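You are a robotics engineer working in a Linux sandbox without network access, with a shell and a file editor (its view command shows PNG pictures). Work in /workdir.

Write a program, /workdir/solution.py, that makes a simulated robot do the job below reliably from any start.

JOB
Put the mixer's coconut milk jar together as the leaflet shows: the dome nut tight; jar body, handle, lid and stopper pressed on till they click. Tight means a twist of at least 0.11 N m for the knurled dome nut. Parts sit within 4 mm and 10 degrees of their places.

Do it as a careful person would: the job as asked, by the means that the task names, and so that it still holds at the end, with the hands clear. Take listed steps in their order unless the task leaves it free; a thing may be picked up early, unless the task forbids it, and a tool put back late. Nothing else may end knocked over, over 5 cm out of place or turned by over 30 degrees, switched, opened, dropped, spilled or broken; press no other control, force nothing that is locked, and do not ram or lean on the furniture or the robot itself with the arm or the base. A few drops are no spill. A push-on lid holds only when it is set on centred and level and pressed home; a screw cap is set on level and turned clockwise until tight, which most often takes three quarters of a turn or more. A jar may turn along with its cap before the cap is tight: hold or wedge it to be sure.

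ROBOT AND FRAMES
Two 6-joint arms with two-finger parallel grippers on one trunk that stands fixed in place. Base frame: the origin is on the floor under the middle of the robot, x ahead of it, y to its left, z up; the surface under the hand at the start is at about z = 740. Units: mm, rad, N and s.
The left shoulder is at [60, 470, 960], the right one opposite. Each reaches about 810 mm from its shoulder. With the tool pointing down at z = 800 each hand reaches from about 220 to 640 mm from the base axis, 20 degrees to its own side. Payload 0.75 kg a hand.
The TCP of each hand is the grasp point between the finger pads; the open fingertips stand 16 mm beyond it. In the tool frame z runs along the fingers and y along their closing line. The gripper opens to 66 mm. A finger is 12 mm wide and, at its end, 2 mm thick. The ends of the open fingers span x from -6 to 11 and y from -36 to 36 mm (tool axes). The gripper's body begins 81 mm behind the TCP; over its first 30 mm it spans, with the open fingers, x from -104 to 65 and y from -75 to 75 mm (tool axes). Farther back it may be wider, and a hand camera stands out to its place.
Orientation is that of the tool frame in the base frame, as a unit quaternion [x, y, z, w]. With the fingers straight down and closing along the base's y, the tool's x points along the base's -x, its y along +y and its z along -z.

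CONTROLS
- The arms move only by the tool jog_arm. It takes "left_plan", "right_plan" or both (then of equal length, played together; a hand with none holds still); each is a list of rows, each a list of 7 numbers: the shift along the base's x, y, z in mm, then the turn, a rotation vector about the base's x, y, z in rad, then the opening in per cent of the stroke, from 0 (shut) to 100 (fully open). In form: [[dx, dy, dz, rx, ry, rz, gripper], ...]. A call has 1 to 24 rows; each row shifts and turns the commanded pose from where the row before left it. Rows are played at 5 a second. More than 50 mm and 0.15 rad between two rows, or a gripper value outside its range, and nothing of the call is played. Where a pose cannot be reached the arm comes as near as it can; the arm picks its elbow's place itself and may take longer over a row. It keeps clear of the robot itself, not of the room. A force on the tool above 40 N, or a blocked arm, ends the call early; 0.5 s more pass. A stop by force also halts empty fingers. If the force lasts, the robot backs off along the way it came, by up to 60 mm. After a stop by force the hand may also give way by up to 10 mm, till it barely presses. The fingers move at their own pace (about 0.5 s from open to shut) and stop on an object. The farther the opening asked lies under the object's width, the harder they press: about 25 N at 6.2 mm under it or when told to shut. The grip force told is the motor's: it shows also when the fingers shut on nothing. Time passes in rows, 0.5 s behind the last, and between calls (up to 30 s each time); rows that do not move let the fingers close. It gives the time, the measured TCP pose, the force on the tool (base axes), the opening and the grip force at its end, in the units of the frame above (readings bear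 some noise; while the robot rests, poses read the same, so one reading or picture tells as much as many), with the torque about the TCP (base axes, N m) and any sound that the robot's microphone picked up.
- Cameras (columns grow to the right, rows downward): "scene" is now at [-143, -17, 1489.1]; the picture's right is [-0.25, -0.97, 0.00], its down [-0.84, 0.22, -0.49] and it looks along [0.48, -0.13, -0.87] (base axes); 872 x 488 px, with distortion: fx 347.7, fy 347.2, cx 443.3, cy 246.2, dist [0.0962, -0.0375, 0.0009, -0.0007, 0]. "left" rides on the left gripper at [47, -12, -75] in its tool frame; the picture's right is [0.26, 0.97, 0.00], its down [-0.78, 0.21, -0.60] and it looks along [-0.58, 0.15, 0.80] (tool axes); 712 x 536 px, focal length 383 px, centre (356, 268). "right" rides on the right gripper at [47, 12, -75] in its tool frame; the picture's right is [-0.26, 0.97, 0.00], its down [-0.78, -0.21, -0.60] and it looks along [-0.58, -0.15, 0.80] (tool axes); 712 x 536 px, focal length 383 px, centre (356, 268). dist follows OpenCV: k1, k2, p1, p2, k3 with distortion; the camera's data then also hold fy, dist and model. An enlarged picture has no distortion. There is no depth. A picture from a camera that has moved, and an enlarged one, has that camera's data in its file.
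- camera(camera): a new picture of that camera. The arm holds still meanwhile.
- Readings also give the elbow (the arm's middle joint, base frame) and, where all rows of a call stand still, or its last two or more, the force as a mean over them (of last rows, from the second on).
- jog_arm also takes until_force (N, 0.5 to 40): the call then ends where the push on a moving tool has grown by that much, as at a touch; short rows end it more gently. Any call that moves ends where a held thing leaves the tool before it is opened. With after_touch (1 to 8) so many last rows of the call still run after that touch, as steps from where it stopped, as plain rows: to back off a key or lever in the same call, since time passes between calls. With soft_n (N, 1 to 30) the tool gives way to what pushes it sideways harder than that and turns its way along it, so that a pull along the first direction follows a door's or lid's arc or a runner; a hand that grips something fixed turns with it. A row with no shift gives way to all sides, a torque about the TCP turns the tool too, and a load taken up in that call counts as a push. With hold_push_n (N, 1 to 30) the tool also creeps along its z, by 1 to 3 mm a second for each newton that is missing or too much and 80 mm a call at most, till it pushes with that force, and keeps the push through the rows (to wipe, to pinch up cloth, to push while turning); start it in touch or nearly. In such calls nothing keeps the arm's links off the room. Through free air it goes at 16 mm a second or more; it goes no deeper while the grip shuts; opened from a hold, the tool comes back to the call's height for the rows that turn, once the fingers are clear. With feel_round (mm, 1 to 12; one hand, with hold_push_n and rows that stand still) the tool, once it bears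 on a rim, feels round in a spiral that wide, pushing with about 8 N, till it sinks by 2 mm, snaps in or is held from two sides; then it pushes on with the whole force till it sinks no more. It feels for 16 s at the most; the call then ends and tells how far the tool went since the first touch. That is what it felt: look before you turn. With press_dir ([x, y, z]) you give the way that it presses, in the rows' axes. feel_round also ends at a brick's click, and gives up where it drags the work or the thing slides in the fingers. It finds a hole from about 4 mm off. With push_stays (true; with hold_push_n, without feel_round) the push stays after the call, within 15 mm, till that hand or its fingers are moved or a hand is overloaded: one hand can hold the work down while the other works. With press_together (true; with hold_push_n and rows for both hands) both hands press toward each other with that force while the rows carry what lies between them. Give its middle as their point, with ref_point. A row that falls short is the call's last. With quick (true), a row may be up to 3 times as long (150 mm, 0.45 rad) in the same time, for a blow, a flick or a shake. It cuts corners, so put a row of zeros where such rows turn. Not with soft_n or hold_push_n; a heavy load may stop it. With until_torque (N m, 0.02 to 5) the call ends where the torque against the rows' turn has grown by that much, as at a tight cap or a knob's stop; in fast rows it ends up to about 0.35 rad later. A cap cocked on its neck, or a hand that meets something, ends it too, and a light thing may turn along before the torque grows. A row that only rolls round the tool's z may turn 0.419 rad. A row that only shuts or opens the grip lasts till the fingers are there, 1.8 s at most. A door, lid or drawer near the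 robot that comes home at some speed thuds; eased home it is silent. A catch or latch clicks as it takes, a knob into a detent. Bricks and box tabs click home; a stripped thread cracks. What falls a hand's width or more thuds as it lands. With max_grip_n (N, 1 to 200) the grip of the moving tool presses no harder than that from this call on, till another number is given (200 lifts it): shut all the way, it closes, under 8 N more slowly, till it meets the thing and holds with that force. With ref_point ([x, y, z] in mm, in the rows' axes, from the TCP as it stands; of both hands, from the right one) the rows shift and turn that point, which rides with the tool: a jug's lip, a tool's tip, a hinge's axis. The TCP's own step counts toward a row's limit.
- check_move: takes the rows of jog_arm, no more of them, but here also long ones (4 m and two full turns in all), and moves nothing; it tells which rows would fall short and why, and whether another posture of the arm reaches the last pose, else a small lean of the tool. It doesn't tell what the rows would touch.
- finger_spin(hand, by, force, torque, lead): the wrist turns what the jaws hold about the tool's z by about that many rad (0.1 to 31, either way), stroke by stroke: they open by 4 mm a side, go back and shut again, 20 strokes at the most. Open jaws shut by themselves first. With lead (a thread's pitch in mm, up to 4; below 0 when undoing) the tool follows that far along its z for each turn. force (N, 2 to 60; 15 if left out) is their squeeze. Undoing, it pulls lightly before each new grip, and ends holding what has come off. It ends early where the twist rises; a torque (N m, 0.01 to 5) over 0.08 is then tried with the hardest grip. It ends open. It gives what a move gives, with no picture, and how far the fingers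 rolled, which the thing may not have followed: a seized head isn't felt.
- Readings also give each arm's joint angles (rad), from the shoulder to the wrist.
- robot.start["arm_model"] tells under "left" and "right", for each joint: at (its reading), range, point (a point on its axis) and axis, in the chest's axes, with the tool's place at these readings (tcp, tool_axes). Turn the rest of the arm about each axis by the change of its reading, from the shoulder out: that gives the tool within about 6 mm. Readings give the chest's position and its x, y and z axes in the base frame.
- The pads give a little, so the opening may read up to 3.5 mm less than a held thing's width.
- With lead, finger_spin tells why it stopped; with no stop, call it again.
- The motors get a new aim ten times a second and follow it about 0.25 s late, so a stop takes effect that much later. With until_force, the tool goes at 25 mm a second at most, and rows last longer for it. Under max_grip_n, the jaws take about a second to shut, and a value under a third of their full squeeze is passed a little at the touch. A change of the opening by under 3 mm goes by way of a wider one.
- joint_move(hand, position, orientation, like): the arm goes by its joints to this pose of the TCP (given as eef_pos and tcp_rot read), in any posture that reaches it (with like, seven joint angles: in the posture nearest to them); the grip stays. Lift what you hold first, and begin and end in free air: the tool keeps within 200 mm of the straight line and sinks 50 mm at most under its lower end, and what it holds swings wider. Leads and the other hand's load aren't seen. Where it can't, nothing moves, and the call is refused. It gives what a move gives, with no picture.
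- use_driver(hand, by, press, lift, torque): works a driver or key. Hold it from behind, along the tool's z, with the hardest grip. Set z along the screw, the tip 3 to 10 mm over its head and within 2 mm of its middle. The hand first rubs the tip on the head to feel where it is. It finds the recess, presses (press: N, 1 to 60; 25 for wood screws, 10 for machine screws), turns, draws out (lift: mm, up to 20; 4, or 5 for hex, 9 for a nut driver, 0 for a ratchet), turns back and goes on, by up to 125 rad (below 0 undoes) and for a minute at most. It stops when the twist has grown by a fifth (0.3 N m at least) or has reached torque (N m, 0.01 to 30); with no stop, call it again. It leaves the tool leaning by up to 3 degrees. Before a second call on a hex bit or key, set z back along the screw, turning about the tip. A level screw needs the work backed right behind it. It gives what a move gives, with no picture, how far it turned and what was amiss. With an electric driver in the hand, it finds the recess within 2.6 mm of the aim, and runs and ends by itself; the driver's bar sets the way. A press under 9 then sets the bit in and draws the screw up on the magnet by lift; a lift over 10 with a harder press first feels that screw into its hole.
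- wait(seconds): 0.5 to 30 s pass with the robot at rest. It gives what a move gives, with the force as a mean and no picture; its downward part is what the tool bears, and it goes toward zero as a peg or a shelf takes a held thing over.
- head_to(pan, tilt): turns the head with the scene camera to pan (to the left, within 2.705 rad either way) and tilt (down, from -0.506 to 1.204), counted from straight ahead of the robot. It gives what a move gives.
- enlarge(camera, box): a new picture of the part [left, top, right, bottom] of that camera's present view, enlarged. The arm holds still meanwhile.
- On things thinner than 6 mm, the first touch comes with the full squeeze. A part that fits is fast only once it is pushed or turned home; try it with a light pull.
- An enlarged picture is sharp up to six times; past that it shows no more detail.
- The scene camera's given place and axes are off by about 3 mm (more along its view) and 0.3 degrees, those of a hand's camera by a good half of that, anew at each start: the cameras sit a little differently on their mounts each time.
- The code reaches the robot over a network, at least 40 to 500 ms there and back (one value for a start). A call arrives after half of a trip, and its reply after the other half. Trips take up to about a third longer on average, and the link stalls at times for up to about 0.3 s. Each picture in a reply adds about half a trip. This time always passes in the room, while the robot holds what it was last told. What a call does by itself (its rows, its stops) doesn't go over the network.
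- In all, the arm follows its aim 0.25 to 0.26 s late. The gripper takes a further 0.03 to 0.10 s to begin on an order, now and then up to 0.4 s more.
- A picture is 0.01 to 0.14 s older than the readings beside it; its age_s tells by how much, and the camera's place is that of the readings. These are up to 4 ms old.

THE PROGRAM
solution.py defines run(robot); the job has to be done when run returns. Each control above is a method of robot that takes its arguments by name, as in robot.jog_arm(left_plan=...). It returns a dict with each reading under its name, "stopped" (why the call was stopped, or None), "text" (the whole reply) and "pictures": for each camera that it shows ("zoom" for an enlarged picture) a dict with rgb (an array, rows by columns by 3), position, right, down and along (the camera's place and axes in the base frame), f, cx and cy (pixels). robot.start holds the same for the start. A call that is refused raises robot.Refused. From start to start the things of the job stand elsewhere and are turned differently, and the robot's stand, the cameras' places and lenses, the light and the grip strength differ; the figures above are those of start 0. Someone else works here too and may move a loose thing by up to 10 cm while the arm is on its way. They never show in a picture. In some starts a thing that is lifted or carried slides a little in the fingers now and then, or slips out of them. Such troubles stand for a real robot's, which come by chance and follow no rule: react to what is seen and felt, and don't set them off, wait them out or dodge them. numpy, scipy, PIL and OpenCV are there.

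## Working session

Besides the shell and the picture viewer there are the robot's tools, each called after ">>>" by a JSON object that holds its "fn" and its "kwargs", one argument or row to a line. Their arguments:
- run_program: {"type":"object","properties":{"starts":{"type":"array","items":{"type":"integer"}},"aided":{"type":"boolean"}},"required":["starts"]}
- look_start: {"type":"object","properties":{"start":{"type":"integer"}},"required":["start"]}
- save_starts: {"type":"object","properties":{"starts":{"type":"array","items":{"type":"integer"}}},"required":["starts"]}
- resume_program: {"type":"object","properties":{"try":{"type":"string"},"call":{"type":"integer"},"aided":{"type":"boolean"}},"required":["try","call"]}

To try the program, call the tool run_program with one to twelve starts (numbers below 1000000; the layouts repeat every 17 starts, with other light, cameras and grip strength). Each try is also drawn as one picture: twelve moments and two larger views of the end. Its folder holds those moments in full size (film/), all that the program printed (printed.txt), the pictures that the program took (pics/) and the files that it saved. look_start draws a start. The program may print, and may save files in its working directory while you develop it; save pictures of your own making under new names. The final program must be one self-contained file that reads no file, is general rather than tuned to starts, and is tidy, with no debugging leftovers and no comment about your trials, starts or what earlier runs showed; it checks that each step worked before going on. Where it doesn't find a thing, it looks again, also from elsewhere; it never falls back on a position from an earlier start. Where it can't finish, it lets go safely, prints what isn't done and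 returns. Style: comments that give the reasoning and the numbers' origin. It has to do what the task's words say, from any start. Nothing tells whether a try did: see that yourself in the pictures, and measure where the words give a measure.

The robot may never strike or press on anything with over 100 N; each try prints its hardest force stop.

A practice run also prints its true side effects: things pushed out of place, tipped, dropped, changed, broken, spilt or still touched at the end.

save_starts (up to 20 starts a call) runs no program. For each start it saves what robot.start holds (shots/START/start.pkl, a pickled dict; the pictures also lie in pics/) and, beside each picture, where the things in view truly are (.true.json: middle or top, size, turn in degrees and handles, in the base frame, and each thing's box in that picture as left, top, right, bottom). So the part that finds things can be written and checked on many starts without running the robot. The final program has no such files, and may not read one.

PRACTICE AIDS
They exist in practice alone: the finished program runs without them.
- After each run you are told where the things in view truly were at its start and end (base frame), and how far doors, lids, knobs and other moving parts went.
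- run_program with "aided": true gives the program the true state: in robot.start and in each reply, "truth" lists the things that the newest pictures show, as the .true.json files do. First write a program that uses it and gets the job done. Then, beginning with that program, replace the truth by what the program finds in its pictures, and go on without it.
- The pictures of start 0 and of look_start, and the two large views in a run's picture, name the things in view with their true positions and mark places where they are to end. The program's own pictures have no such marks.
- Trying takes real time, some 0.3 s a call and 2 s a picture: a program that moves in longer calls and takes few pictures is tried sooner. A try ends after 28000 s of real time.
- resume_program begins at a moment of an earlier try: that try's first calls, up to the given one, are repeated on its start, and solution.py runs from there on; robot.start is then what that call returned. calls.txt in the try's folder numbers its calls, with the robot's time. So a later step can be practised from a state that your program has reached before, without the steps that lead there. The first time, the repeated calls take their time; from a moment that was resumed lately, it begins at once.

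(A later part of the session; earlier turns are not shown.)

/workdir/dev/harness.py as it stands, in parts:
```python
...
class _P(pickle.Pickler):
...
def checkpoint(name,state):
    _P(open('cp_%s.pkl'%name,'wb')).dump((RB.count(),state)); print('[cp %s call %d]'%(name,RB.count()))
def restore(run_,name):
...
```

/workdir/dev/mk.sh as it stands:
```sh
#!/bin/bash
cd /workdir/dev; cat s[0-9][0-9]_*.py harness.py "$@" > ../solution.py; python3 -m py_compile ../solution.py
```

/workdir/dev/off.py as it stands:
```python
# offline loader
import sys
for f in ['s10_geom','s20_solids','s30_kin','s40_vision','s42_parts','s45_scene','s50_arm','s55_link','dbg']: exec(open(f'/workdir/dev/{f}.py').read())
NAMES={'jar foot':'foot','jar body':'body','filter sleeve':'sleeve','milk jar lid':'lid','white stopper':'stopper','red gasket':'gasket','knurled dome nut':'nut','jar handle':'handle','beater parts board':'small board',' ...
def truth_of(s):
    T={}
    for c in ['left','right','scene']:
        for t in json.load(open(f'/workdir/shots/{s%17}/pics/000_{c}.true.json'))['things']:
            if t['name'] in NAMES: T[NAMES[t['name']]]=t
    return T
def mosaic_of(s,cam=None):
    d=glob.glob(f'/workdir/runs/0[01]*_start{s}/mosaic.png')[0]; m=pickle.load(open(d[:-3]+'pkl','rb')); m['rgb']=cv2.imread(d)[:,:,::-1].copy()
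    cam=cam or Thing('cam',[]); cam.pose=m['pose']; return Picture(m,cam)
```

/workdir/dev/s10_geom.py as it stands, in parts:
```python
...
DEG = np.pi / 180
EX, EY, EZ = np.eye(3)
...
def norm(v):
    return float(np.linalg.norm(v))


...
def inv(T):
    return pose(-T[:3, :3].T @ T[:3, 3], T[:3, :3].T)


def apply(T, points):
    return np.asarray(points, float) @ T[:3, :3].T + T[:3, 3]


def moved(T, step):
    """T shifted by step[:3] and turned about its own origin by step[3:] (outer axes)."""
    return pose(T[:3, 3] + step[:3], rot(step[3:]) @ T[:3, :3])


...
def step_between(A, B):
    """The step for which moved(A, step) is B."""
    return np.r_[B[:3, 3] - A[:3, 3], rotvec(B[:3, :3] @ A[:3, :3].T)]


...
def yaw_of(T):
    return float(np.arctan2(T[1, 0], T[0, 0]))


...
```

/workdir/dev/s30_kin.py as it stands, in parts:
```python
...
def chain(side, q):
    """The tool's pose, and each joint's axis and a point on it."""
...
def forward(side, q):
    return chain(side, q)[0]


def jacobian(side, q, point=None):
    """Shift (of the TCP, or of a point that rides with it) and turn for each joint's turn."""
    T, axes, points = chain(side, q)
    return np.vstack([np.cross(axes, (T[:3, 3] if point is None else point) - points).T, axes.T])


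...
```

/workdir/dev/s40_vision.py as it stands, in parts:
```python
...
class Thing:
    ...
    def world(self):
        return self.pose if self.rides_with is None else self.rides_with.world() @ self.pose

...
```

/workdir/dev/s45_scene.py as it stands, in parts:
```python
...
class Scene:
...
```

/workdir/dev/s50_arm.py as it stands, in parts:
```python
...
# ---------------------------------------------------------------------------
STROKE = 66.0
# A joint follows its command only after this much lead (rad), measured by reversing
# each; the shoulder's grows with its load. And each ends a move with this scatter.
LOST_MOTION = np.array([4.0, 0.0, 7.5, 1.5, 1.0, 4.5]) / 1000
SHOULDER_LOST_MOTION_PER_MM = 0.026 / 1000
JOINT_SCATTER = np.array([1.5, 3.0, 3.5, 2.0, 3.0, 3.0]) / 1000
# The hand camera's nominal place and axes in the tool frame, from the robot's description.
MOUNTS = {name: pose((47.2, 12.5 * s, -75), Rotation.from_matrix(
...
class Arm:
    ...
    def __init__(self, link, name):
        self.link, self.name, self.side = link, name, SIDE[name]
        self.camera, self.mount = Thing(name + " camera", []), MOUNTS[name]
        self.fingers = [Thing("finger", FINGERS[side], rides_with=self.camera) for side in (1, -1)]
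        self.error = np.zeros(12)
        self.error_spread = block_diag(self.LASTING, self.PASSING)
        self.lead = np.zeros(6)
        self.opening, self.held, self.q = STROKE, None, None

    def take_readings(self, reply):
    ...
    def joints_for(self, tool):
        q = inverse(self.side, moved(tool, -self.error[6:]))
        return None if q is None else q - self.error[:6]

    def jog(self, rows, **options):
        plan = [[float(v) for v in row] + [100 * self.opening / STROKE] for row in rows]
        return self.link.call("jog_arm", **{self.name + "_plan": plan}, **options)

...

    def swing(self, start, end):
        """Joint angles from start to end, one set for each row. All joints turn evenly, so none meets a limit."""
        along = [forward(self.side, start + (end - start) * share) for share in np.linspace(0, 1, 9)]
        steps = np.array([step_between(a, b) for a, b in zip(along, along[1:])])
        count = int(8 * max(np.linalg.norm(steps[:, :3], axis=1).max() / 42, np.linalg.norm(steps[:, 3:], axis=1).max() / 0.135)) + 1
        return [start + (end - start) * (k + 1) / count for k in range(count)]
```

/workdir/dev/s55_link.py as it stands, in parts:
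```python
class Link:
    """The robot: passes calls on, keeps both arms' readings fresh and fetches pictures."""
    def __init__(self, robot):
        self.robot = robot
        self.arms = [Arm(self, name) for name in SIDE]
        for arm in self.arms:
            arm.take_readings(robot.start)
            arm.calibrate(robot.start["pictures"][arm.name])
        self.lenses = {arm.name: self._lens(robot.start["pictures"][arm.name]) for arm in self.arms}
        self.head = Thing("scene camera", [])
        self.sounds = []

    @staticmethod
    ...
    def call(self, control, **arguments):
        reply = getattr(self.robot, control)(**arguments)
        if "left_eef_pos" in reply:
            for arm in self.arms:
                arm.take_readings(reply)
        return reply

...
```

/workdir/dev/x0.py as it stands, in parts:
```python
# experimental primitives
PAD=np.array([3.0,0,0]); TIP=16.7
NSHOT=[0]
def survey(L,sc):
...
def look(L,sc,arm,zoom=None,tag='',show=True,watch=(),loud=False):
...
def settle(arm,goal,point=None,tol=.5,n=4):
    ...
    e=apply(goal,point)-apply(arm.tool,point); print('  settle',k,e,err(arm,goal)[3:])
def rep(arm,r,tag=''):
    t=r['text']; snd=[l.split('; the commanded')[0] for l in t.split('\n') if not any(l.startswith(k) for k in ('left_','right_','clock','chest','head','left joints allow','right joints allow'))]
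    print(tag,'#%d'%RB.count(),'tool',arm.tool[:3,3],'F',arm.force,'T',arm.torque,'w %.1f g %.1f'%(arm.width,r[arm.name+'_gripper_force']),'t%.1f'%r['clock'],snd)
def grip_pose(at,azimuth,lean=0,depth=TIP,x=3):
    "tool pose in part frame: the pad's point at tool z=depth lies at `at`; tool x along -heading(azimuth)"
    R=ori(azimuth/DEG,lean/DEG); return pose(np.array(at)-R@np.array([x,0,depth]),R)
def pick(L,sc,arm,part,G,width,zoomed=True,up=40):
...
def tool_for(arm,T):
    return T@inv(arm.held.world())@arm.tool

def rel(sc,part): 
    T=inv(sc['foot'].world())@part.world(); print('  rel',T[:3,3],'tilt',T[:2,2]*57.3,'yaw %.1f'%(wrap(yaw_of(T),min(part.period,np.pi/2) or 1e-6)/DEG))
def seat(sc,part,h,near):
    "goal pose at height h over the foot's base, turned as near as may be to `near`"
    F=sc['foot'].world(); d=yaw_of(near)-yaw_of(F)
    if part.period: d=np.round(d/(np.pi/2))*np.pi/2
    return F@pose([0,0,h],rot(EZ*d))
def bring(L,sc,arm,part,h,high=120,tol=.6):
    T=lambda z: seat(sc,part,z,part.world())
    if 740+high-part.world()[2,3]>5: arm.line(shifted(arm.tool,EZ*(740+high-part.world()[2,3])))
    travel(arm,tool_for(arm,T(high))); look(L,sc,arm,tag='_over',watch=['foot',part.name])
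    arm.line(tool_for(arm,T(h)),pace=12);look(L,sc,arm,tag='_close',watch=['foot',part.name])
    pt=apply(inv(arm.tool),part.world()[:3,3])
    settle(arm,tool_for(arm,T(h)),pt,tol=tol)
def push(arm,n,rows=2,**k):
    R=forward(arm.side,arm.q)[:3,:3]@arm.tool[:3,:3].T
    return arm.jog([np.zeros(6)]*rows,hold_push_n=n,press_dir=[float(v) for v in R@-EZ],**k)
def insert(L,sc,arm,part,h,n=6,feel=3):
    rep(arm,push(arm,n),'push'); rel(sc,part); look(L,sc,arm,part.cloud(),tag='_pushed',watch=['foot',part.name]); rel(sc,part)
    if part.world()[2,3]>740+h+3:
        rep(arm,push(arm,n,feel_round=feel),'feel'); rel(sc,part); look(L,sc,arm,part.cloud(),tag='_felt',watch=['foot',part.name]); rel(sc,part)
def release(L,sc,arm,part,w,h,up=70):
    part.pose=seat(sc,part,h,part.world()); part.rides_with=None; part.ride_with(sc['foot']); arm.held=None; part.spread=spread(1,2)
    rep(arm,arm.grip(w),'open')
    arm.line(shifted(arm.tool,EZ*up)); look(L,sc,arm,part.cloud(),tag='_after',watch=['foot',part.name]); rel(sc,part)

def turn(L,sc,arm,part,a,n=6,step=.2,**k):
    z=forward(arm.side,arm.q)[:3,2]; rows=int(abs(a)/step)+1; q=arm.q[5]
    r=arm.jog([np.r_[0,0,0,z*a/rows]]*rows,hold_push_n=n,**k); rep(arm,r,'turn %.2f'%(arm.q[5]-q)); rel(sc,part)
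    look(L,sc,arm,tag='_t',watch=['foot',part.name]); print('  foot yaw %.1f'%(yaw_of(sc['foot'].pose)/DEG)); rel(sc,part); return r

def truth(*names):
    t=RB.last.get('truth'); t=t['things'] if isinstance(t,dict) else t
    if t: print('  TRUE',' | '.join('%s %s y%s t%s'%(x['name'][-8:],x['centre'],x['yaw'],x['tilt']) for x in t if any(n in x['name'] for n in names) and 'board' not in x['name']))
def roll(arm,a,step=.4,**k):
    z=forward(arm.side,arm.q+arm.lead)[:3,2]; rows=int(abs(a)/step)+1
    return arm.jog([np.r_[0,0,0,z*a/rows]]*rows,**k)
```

>>> {"fn": "run_program", "kwargs": {
  "starts": [17,18,19]
}}

```text
start 17: the program ran to its end; ended at 179 s after 95 calls; force stops 0; side effects: none; picture: runs/020_start17/film.png
truly, at the start (base frame, mm): jar foot middle [456.0, -72.0, 779.0], turned -103.0 degrees; black seal bush middle [328.0, -251.0, 763.0], turned -86.0 degrees; four-armed beater middle [337.0, -380.0, 763.0], turned -86.0 degrees; brass spacer middle [393.0, -246.0, 763.0], turned -86.0 degrees; two-armed beater middle [417.0, -375.0, 763.0], turned -86.0 degrees; red gasket middle [503.0, -368.0, 756.0], turned -108.0 degrees; filter sleeve middle [534.0, 298.0, 801.0], turned 103.0 degrees; knurled dome nut middle [282.0, -247.0, 762.0], turned -24.0 degrees; jar body middle [520.0, 152.0, 804.0], turned -97.0 degrees; jar handle middle [355.0, -30.0, 755.0], turned -164.0 degrees; milk jar lid middle [392.0, 292.0, 767.0], turned -97.0 degrees; white stopper middle [473.0, -250.0, 768.0], turned -171.0 degrees; beater parts board middle [433.0, -319.0, 753.0], turned -86.0 degrees; jar parts board middle [458.0, 216.0, 788.0], turned -97.0 degrees
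truly, at the end (base frame, mm): jar foot middle [456.0, -72.0, 779.0], turned -103.0 degrees; black seal bush middle [328.0, -251.0, 763.0], turned -86.0 degrees; four-armed beater middle [337.0, -380.0, 763.0], turned -86.0 degrees; brass spacer middle [393.0, -246.0, 763.0], turned -86.0 degrees; two-armed beater middle [417.0, -375.0, 763.0], turned -86.0 degrees; red gasket middle [503.0, -368.0, 756.0], turned -108.0 degrees; filter sleeve middle [534.0, 298.0, 801.0], turned 103.0 degrees; knurled dome nut middle [282.0, -247.0, 762.0], turned -24.0 degrees; jar body middle [520.0, 152.0, 804.0], turned -97.0 degrees; jar handle middle [355.0, -30.0, 755.0], turned -164.0 degrees; milk jar lid middle [392.0, 292.0, 767.0], turned -97.0 degrees; white stopper middle [473.0, -250.0, 768.0], turned -171.0 degrees; beater parts board middle [433.0, -319.0, 753.0], turned -86.0 degrees; jar parts board middle [458.0, 216.0, 788.0], turned -97.0 degrees
truly, parts that move: brown carton right bottom flap turns from 90 (shut) to 0 (open) degrees: -0 at the start, -0 to -0 on the way, -0 at the end
right jm 2.2 [ -0.37 -12.22   1.36  -3.    -0.47   4.68]
 roll [ 1.74 -7.86 -2.52 -2.    1.53  4.68]
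 roll [ -0.17  -5.34  -5.52   2.     1.53 -11.32]
 roll [-1.8  -5.61 -5.71  0.   -2.47  6.68]
left jm 93.1 [-6.91 -8.34 -1.02  2.    4.09 -1.42]
 roll [ -2.13  -7.33  -4.37  -0.     0.09 -12.42]
 roll [ 2.47 -4.53 -5.82 -0.    0.09 12.58]
 roll [  0.36  -4.92  -5.91  -0.     0.09 -12.42]

start 18: the program ran to its end; ended at 157 s after 95 calls; force stops 0; side effects: none; picture: runs/020_start18/film.png
truly, at the start (base frame, mm): jar foot middle [476.0, -47.0, 779.0], turned -91.0 degrees; black seal bush middle [338.0, -240.0, 763.0], turned -90.0 degrees; four-armed beater middle [338.0, -370.0, 763.0], turned -90.0 degrees; brass spacer middle [403.0, -240.0, 763.0], turned -90.0 degrees; two-armed beater middle [418.0, -370.0, 763.0], turned -90.0 degrees; red gasket middle [335.0, -142.0, 744.0], turned 79.0 degrees; filter sleeve middle [323.0, 110.0, 801.0], turned -59.0 degrees; knurled dome nut middle [582.0, -81.0, 750.0], turned 82.0 degrees; jar body middle [506.0, 353.0, 799.0], turned -157.0 degrees; jar handle middle [629.0, 198.0, 751.0], turned 90.0 degrees; milk jar lid middle [320.0, 266.0, 767.0], turned 178.0 degrees; white stopper middle [479.0, -481.0, 755.0], turned 144.0 degrees; jar parts board middle [411.0, 179.0, 788.0], turned -93.0 degrees; beater parts board middle [438.0, -315.0, 753.0], turned -90.0 degrees
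truly, at the end (base frame, mm): jar foot middle [476.0, -47.0, 779.0], turned -91.0 degrees; black seal bush middle [338.0, -240.0, 763.0], turned -90.0 degrees; four-armed beater middle [338.0, -370.0, 763.0], turned -90.0 degrees; brass spacer middle [403.0, -240.0, 763.0], turned -90.0 degrees; two-armed beater middle [418.0, -370.0, 763.0], turned -90.0 degrees; red gasket middle [335.0, -142.0, 744.0], turned 79.0 degrees; filter sleeve middle [323.0, 110.0, 801.0], turned -59.0 degrees; knurled dome nut middle [582.0, -81.0, 750.0], turned 82.0 degrees; jar body middle [506.0, 353.0, 799.0], turned -157.0 degrees; jar handle middle [629.0, 198.0, 751.0], turned 90.0 degrees; milk jar lid middle [320.0, 266.0, 767.0], turned 178.0 degrees; white stopper middle [479.0, -481.0, 755.0], turned 144.0 degrees; beater parts board middle [438.0, -315.0, 753.0], turned -90.0 degrees; jar parts board middle [411.0, 179.0, 788.0], turned -93.0 degrees
truly, parts that move: brown carton right wall turns from 90 (shut) to 0 (open) degrees: 2 at the start, 2 to 2 on the way, 2 at the end
right jm 2.3 [ -7.49 -13.31   0.73   2.    -2.47  -6.32]
 roll [-1.8  -6.91 -6.15  2.    3.53 10.68]
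 roll [ -4.51  -5.83  -7.21   3.     1.53 -13.32]
 roll [-5.24 -6.55 -6.76  3.   -0.47 11.68]
left jm 82.3 [ -7.59 -15.9    2.1   -0.    -4.91  -5.42]
 roll [ -1.57  -8.73  -2.48  -0.    -1.91 -12.42]
 roll [ 2.54 -4.15 -6.05 -2.    2.09 12.58]
 roll [  1.33  -5.05  -5.51  -0.    -1.91 -12.42]

start 19: the program ran to its end; ended at 159 s after 95 calls; force stops 0; side effects: none; picture: runs/020_start19/film.png
truly, at the start (base frame, mm): jar foot middle [361.0, -80.0, 779.0], turned -106.0 degrees; black seal bush middle [309.0, -264.0, 763.0], turned -88.0 degrees; four-armed beater middle [314.0, -394.0, 763.0], turned -88.0 degrees; brass spacer middle [374.0, -262.0, 763.0], turned -88.0 degrees; two-armed beater middle [393.0, -391.0, 763.0], turned -88.0 degrees; red gasket middle [536.0, -416.0, 756.0], turned 146.0 degrees; filter sleeve middle [501.0, 348.0, 795.0], turned 135.0 degrees; knurled dome nut middle [470.0, -154.0, 752.0], turned -4.0 degrees; jar body middle [555.0, 109.0, 804.0], turned 116.0 degrees; jar handle middle [487.0, -2.0, 755.0], turned -22.0 degrees; milk jar lid middle [361.0, 208.0, 767.0], turned 98.0 degrees; white stopper middle [624.0, -102.0, 756.0], turned 77.0 degrees; jar parts board middle [438.0, 180.0, 788.0], turned -90.0 degrees; beater parts board middle [412.0, -335.0, 753.0], turned -88.0 degrees
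truly, at the end (base frame, mm): jar foot middle [361.0, -80.0, 779.0], turned -106.0 degrees; black seal bush middle [309.0, -264.0, 763.0], turned -88.0 degrees; four-armed beater middle [314.0, -394.0, 763.0], turned -88.0 degrees; brass spacer middle [374.0, -262.0, 763.0], turned -88.0 degrees; two-armed beater middle [393.0, -391.0, 763.0], turned -88.0 degrees; red gasket middle [536.0, -416.0, 756.0], turned 146.0 degrees; filter sleeve middle [501.0, 348.0, 795.0], turned 135.0 degrees; knurled dome nut middle [470.0, -154.0, 752.0], turned -4.0 degrees; jar body middle [555.0, 109.0, 804.0], turned 116.0 degrees; jar handle middle [487.0, -2.0, 755.0], turned -22.0 degrees; milk jar lid middle [361.0, 208.0, 767.0], turned 98.0 degrees; white stopper middle [624.0, -102.0, 756.0], turned 77.0 degrees; beater parts board middle [412.0, -335.0, 753.0], turned -88.0 degrees
right jm 2.4 [ -8.95 -11.18   0.31   2.    -3.47  -7.32]
 roll [-2.16 -7.95 -3.14  2.   -0.47 13.68]
 roll [ -2.68  -5.07  -4.05   0.    -2.47 -11.32]
 roll [-0.64 -6.12 -4.03  2.   -2.47  6.68]
left jm 82.9 [ -9.64 -13.31   0.79   2.    -1.91  -5.42]
 roll [ -1.27  -3.78  -4.3    2.    -1.91 -12.42]
 roll [-1.16 -3.09 -6.06  2.    2.09 11.58]
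 roll [ -1.13  -2.38  -7.17  -0.     4.09 -15.42]
```

```bash
cd /workdir/dev; cat > k8.py <<'E'
exec(open('/workdir/dev/off.py').read())
for s in (17,18,19):
  D=pickle.load(open(f'../runs/020_start{s}/sag.pkl','rb'))
  for side in (1,-1):
    D1=[d for d in D if d[0]==side]; print(s,side)
    for j in range(6):
        A=[];y=[];k=[]
        for i,(sd,g,q,dq) in enumerate(D1):
            T,ax,pt=chain(sd,q)
            tor=lambda p: np.cross(p-pt[j],-EZ)@ax[j]/1000
            com=T[:3,3]-110*T[:3,2]
            sg=np.sign(dq[j]) if abs(dq[j])>.03 else 0
            A.append([1,tor(com),sg,sg*abs(tor(com))]); y.append(1000*(q[j]-g[j])); k.append(i%3)
        A=np.array(A);y=np.array(y);k=np.array(k); x=np.linalg.lstsq(A,y,rcond=1e-4)[0]; r=y-A@x
        print('   j%d'%(j+1),x.round(1),'res %.1f big %.1f small %.1f'%(r.std(),r[k==0].std(),r[k>0].std()))
E
python3 k8.py
```

```text
17 1
   j1 [-0.6  0.  -3.2  0. ] res 3.8 big 3.4 small 3.9
   j2 [ -3.4  41.3   1.1 -28.7] res 3.9 big 3.6 small 4.0
   j3 [-21.1 118.3  18.1 -99.3] res 5.5 big 5.7 small 5.3
   j4 [ -0.8  78.2  -4.  -35.8] res 3.7 big 3.0 small 3.9
   j5 [-0.1 77.7 -4.  58. ] res 4.8 big 4.0 small 5.0
   j6 [-2.5  0.  -6.  -0. ] res 5.6 big 5.1 small 5.5
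17 -1
   j1 [-0.1  0.  -4.2  0. ] res 3.9 big 3.5 small 4.0
   j2 [ -2.3  51.5  -0.5 -28.3] res 3.8 big 4.0 small 3.6
   j3 [  8.9  -5.5  -6.3 -11.9] res 4.8 big 5.0 small 4.7
   j4 [  0.2 110.1  -5.1  20.3] res 4.1 big 3.7 small 4.3
   j5 [ -0.1  14.4  -2.6 -50.2] res 4.2 big 4.3 small 4.2
   j6 [-2.   0.  -6.8 -0. ] res 4.9 big 4.7 small 4.9
18 1
   j1 [-0.1  0.  -3.3  0. ] res 3.5 big 3.3 small 3.6
   j2 [ -2.4  40.4  -2.5 -22.3] res 4.4 big 3.7 small 4.7
   j3 [-32.8 150.3  -0.4 -34.8] res 5.8 big 4.1 small 6.5
   j4 [ -0.8  58.   -3.1 -31.5] res 3.2 big 2.7 small 3.4
   j5 [ 1.5 63.7 -4.9 62.3] res 4.6 big 4.8 small 4.5
   j6 [ 0.4  0.  -5.7 -0. ] res 4.9 big 5.3 small 4.5
18 -1
   j1 [-0.5  0.  -4.5  0. ] res 2.9 big 3.3 small 2.6
   j2 [ -0.2  43.4  -1.8 -25.3] res 3.7 big 3.8 small 3.6
   j3 [  9.9  -8.1 -11.4   2.1] res 4.3 big 5.4 small 3.5
   j4 [ -0.3 113.9  -5.9  58.8] res 3.5 big 3.8 small 3.2
   j5 [  0.4  80.   -1.7 -63.3] res 3.0 big 2.3 small 3.0
   j6 [-2.3  0.  -5.6 -0. ] res 4.5 big 5.0 small 4.2
19 1
   j1 [-0.9  0.  -4.7  0. ] res 5.1 big 4.2 small 5.0
   j2 [ -1.9  39.8  -1.3 -25.6] res 5.6 big 4.4 small 6.0
   j3 [ 23.6 -37.8 -25.   43.9] res 7.9 big 7.5 small 8.1
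   j4 [-2.4 52.  -3.2 -4.3] res 4.6 big 4.6 small 4.4
   j5 [  0.5 154.7  -4.9 101.5] res 6.1 big 6.0 small 6.0
   j6 [-0.1 -0.  -6.3 -0. ] res 8.1 big 9.0 small 7.4
19 -1
   j1 [-1.4  0.  -4.8  0. ] res 4.2 big 4.1 small 4.1
   j2 [-12.5  67.6  -6.8 -10.4] res 4.7 big 4.6 small 4.6
   j3 [-4.7 44.1 -8.9 -3.8] res 6.2 big 7.4 small 5.1
   j4 [  1.3 133.3  -3.5  18.4] res 3.4 big 3.6 small 3.3
   j5 [  2.8  74.5  -1.9 -60.3] res 4.9 big 5.8 small 3.8
   j6 [-3.   0.  -7.8 -0. ] res 5.3 big 4.8 small 5.5
```

```bash
cd /workdir/dev; python3 - <<'E'
s=open('s50_arm.py').read()
a=s.index("# A joint follows its command"); b=s.index("# The hand camera's nominal")
s=s[:a]+'''# Each joint is a spring (N mm/rad) between its command and its link. Gravity
# pulls it past the command, by so many rad for each mm of the hand's lever, and
# it only starts once the command leads by its lost motion, which grows with
# that lever, too. All were fitted to moves between random postures.
STIFFNESS = np.array([43, 265, 227, 10.4, 37, 10.4]) * 1e3
SAG = np.array([0, 40, 28, 90, 70, 0]) * 1e-6
LOST_MOTION, LOST_MOTION_PER_MM = np.array([4, 2, 9, 2.5, 2, 5.5]) * 1e-3, np.array([0, 25, 0, 0, 0, 0]) * 1e-6
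'''+s[b:]
s=s.replace("        self.lead = np.zeros(6)\n","        self.command, self.bias = None, np.zeros(6)\n")
a=s.index("    def jog(self"); b=s.index("    def swing(")
s=s[:a]+'''    def command_for(self, q, way=0.0, push=(0, 0, 0)):
        """The pose to command so that the joints stand at q, on the verge of turning this way, and push so."""
        T, axes, points = chain(self.side, q)
        levers = np.sum(np.cross(T[:3, 3] - 110 * T[:3, 2] - points, -EZ) * axes, axis=1)
        strain = np.sum(np.cross(apply(T, PAD) - points, push) * axes, axis=1) / STIFFNESS
        lead = np.clip(way + strain / 0.002, -1, 1) * (LOST_MOTION + LOST_MOTION_PER_MM * np.abs(levers))
        return forward(self.side, q - SAG * levers + self.bias + lead + strain)

    def anchor(self):
        """Rows only shift the commanded pose, which cannot be read. A joint move sets it to a known one."""
        self.bias = np.zeros(6)
        command = self.command_for(self.q)
        self.link.call("joint_move", hand=self.name, position=command[:3, 3].tolist(), like=np.insert(self.q, 2, 0).tolist(),
                       orientation=Rotation.from_matrix(command[:3, :3]).as_quat().tolist())
        self.command = command

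    def play(self, commands, **options):
        """Lead the commanded pose through these, a row for each or more where the robot's limits ask for it."""
        rows, before = [], self.command
        for command in commands:
            step = step_between(before, command)
            rolling = norm(command[:3, 2] - before[:3, 2]) + norm(step[:3]) < 1e-6
            count = int(max(norm(step[:3]) / 49, norm(step[3:]) / (0.41 if rolling else 0.148))) + 1
            rows += [step / count] * count
            before = command
        for first in range(0, len(rows), 24):
            plan = [row.tolist() + [100 * self.opening / STROKE] for row in rows[first:first + 24]]
            reply = self.link.call("jog_arm", **{self.name + "_plan": plan}, **options)
            along = [self.command]
            for row in rows[first:first + 24]:
                along += [moved(along[-1], row * share) for share in np.linspace(0.1, 1, 10)]
            if reply["stopped"]:
                # The command now lies as far along its way as the tool got.
                here = self.command_for(self.q)
                self.command = min(along, key=lambda T: norm(step_between(here, T) * [1, 1, 1, 200, 200, 200]))
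                return False
            self.command = along[-1]
        return True

    def follow(self, path, free=True, push=(0, 0, 0), **options):
        """Go through these joint angles. Joints that have nowhere to go are held amid their lost motion.

        Half of what a move through free air misses by is made up in the next.
        """
        q, way, commands = self.q, np.zeros(6), []
        for goal in path:
            q, way = goal, np.clip(way + (goal - q) / 0.002, -1, 1)
            commands.append(self.command_for(goal, way, push))
        done = self.play(commands, **options)
        if done and free:
            self.bias += 0.5 * np.clip(q - self.q, -0.015, 0.015) * (np.abs(way) > 0.7)
        return done

    def line(self, goal, pace=40.0, **options):
        """Go straight to a pose, by at most pace mm a row."""
        step = step_between(self.tool, goal)
        count = int(max(norm(step[:3]) / pace, norm(step[3:]) / 0.12)) + 1
        return self.follow([self.joints_for(moved(self.tool, step * (k + 1) / count)) for k in range(count)], **options)

    def nudge(self, point, shift, turn=0.0):
        """Move a point that rides with the tool sideways by a millimetre or two, and roll the tool.

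        The wrist joints alone do it: they have hardly any lost motion.
        """
        J = jacobian(self.side, self.q + self.error[:6], point)
        step = np.linalg.solve(J[[0, 1, 5], 3:], np.r_[shift[:2], turn])
        return self.follow([self.q + np.r_[0, 0, 0, step]])

    def press(self, force, start=0.0):
        """Bear straight down on what the hand touches, by 2 N more each row."""
        forces = np.linspace(start, force, int(abs(force - start) / 2) + 2)[1:]
        return self.play([self.command_for(self.q, push=-EZ * f) for f in forces])

    def roll(self, to, pace=0.4, force=0.0, **options):
        """Turn the last joint alone, to this angle, while bearing down."""
        angles = np.linspace(self.q[5], to, int(abs(to - self.q[5]) / pace) + 2)
        return self.follow([np.r_[self.q[:5], angle] for angle in angles], free=False, push=-EZ * force, **options)

    def grip(self, opening, **options):
        self.opening = opening
        return self.play([self.command_for(self.q)], **options)

'''+s[b:]
s=s.replace("STROKE = 66.0\n","STROKE = 66.0\n# The middle of the fingertips, in the tool frame.\nPAD = np.array([3.0, 0.0, 16.7])\n")
open('s50_arm.py','w').write(s)
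s=open('s55_link.py').read()
s=s.replace("""        self.sounds = []
""","""        self.reply = robot.start
        for arm in self.arms:
            arm.anchor()
""").replace("""            for arm in self.arms:
                arm.take_readings(reply)
""","""            self.reply = reply
            for arm in self.arms:
                arm.take_readings(reply)
""")
open('s55_link.py','w').write(s)
s=open('harness.py').read()
s=s.replace("    _P(open('cp_%s.pkl'%name","    state[0].reply=None; _P(open('cp_%s.pkl'%name")
open('harness.py','w').write(s)
s=open('x0.py').read()
s=s.replace("PAD=np.array([3.0,0,0]); TIP","TIP")
s=s.replace("def rep(arm,r,tag=''):\n","def rep(arm,r,tag=''):\n    r=arm.link.reply\n")
s=s[:s.index("def push(")]+s[s.index("def release("):s.index("def turn(")]+s[s.index("def truth("):s.index("def roll(")]
s=s.replace("rep(arm,arm.grip(w),'open')","arm.follow([arm.q],free=False); rep(arm,arm.grip(w),'open')")
s+='''
def height(sc,part): return (inv(sc['foot'].world())@part.world())[2,3]
def lower(L,sc,arm,part,h,pace=3,see=True):
    rep(arm,arm.line(tool_for(arm,seat(sc,part,h,part.world())),pace=pace,free=False),'down%d'%h)
    if see: look(L,sc,arm,tag='_d',watch=['foot',part.name])
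    rel(sc,part); truth(part.name,'foot'); return height(sc,part)
def thread_on(L,sc,arm,part,h):
    for k in range(4):
        if lower(L,sc,arm,part,69)<75.5: break
        arm.line(tool_for(arm,seat(sc,part,90,part.world()))); arm.line(tool_for(arm,seat(sc,part,84,part.world()))); settle(arm,tool_for(arm,seat(sc,part,84,part.world())),apply(inv(arm.tool),part.world()[:3,3]),tol=.7)
    if h<66: lower(L,sc,arm,part,h-1,pace=5)
'''
open('x0.py','w').write(s)
E
cat > e12.py <<'E'
def main(rb):
    L=Link(rb); sc=Scene(); survey(L,sc); checkpoint('survey',(L,sc))
    arm=L.arms[0]; foot=sc['foot']
    for n,az,w,h in (('bush',None,25,33.5),('four-armed beater',135,24,42.6),('spacer',None,19,50.8),('two-armed beater',180,19,59)):
        part=sc[n]; print('=====',n)
        pick(L,sc,arm,part,grip_pose([0,0,0.5],45*DEG-yaw_of(part.pose) if az is None else az*DEG),w); bring(L,sc,arm,part,84,tol=.7)
        thread_on(L,sc,arm,part,h); release(L,sc,arm,part,w+14,h,up=110)
    checkpoint('two',(L,sc))
E
./mk.sh x0.py e12.py
```

```text
(no output)
```

>>> {"fn": "run_program", "kwargs": {
  "starts": [17],
  "aided": true
}}

```text
start 17: the program crashed; ended at 13 s after 12 calls; force stops 0; side effects: none; picture: runs/021_start17/film.png
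truly, at the start (base frame, mm): jar foot middle [456.0, -72.0, 779.0], turned -103.0 degrees; black seal bush middle [328.0, -251.0, 763.0], turned -86.0 degrees; four-armed beater middle [337.0, -380.0, 763.0], turned -86.0 degrees; brass spacer middle [393.0, -246.0, 763.0], turned -86.0 degrees; two-armed beater middle [417.0, -375.0, 763.0], turned -86.0 degrees; red gasket middle [503.0, -368.0, 756.0], turned -108.0 degrees; filter sleeve middle [534.0, 298.0, 801.0], turned 103.0 degrees; knurled dome nut middle [282.0, -247.0, 762.0], turned -24.0 degrees; jar body middle [520.0, 152.0, 804.0], turned -97.0 degrees; jar handle middle [355.0, -30.0, 755.0], turned -164.0 degrees; milk jar lid middle [392.0, 292.0, 767.0], turned -97.0 degrees; white stopper middle [473.0, -250.0, 768.0], turned -171.0 degrees; beater parts board middle [433.0, -319.0, 753.0], turned -86.0 degrees; jar parts board middle [458.0, 216.0, 788.0], turned -97.0 degrees
truly, at the end (base frame, mm): jar foot middle [456.0, -72.0, 779.0], turned -103.0 degrees; black seal bush middle [328.0, -251.0, 763.0], turned -86.0 degrees; four-armed beater middle [337.0, -380.0, 763.0], turned -86.0 degrees; brass spacer middle [393.0, -246.0, 763.0], turned -86.0 degrees; two-armed beater middle [417.0, -375.0, 763.0], turned -86.0 degrees; red gasket middle [503.0, -368.0, 756.0], turned -108.0 degrees; filter sleeve middle [534.0, 298.0, 801.0], turned 103.0 degrees; knurled dome nut middle [282.0, -247.0, 762.0], turned -24.0 degrees; jar body middle [520.0, 152.0, 804.0], turned -97.0 degrees; jar handle middle [355.0, -30.0, 755.0], turned -164.0 degrees; milk jar lid middle [392.0, 292.0, 767.0], turned -97.0 degrees; white stopper middle [473.0, -250.0, 768.0], turned -171.0 degrees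; beater parts board middle [433.0, -319.0, 753.0], turned -86.0 degrees; jar parts board middle [458.0, 216.0, 788.0], turned -97.0 degrees
foot turn 29.391569852497838 76.69578410587616
Traceback (most recent call last):
  File "solution.py", line 1123, in run
    try: main(RB)
         ~~~~^^^^
  File "solution.py", line 1241, in main
    L=Link(rb); sc=Scene(); survey(L,sc); checkpoint('survey',(L,sc))
                            ~~~~~~^^^^^^
  File "solution.py", line 1137, in survey
    if n in('foot','body'): print(n,'turn',sc.find_turn(part,p,[o for o in sc.known() if o is not part]),yaw_of(part.pose)/DEG)
                                           ~~~~~~~~~~~~^^^^^^^^^^^^^^^^^^^^^^^^^^^^^^^^^^^^^^^^^^^^^^^^^
  File "solution.py", line 809, in find_turn
    share, count = agreement([Edges(picture, [marks], others + [rest], 4.0)], [marks])[marks]
                   ~~~~~~~~~^^^^^^^^^^^^^^^^^^^^^^^^^^^^^^^^^^^^^^^^^^^^^^^^^^^^^^^^^^
  File "solution.py", line 537, in agreement
    target, found = edges.search(3.0, 1.0)
                    ~~~~~~~~~~~~^^^^^^^^^^
  File "solution.py", line 464, in search
    strength = self.strength(pixels[:, None] + offsets[None, :, None] * self.normal[:, None], blur)
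  File "solution.py", line 454, in strength
    step = self.picture.sample(pixels + gap, blur) - self.picture.sample(pixels - gap, blur)
           ~~~~~~~~~~~~~~~~~~~^^^^^^^^^^^^^^^^^^^^
  File "solution.py", line 374, in sample
    return cv2.remap(self.blurred[blur], grid[..., 0], grid[..., 1], cv2.INTER_LINEAR,
           ~~~~~~~~~^^^^^^^^^^^^^^^^^^^^^^^^^^^^^^^^^^^^^^^^^^^^^^^^^^^^^^^^^^^^^^^^^^
cv2.error: OpenCV(4.12.0) /io/opencv/modules/imgproc/src/imgwarp.cpp:1703: error: (-215:Assertion failed) !_map1.empty() in function 'remap'
```

```bash
cd /workdir/runs/021_start17; grep -v "^look\|^lift" printed.txt | cut -c1-170
```

```text
foot turn 29.391569852497838 76.69578410587616
Traceback (most recent call last):
  File "solution.py", line 1123, in run
    try: main(RB)
         ~~~~^^^^
  File "solution.py", line 1241, in main
    L=Link(rb); sc=Scene(); survey(L,sc); checkpoint('survey',(L,sc))
                            ~~~~~~^^^^^^
  File "solution.py", line 1137, in survey
    if n in('foot','body'): print(n,'turn',sc.find_turn(part,p,[o for o in sc.known() if o is not part]),yaw_of(part.pose)/DEG)
                                           ~~~~~~~~~~~~^^^^^^^^^^^^^^^^^^^^^^^^^^^^^^^^^^^^^^^^^^^^^^^^^
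  File "solution.py", line 809, in find_turn
    share, count = agreement([Edges(picture, [marks], others + [rest], 4.0)], [marks])[marks]
                   ~~~~~~~~~^^^^^^^^^^^^^^^^^^^^^^^^^^^^^^^^^^^^^^^^^^^^^^^^^^^^^^^^^^
  File "solution.py", line 537, in agreement
    target, found = edges.search(3.0, 1.0)
                    ~~~~~~~~~~~~^^^^^^^^^^
  File "solution.py", line 464, in search
    strength = self.strength(pixels[:, None] + offsets[None, :, None] * self.normal[:, None], blur)
  File "solution.py", line 454, in strength
    step = self.picture.sample(pixels + gap, blur) - self.picture.sample(pixels - gap, blur)
           ~~~~~~~~~~~~~~~~~~~^^^^^^^^^^^^^^^^^^^^
  File "solution.py", line 374, in sample
    return cv2.remap(self.blurred[blur], grid[..., 0], grid[..., 1], cv2.INTER_LINEAR,
           ~~~~~~~~~^^^^^^^^^^^^^^^^^^^^^^^^^^^^^^^^^^^^^^^^^^^^^^^^^^^^^^^^^^^^^^^^^^
cv2.error: OpenCV(4.12.0) /io/opencv/modules/imgproc/src/imgwarp.cpp:1703: error: (-215:Assertion failed) !_map1.empty() in function 'remap'
```

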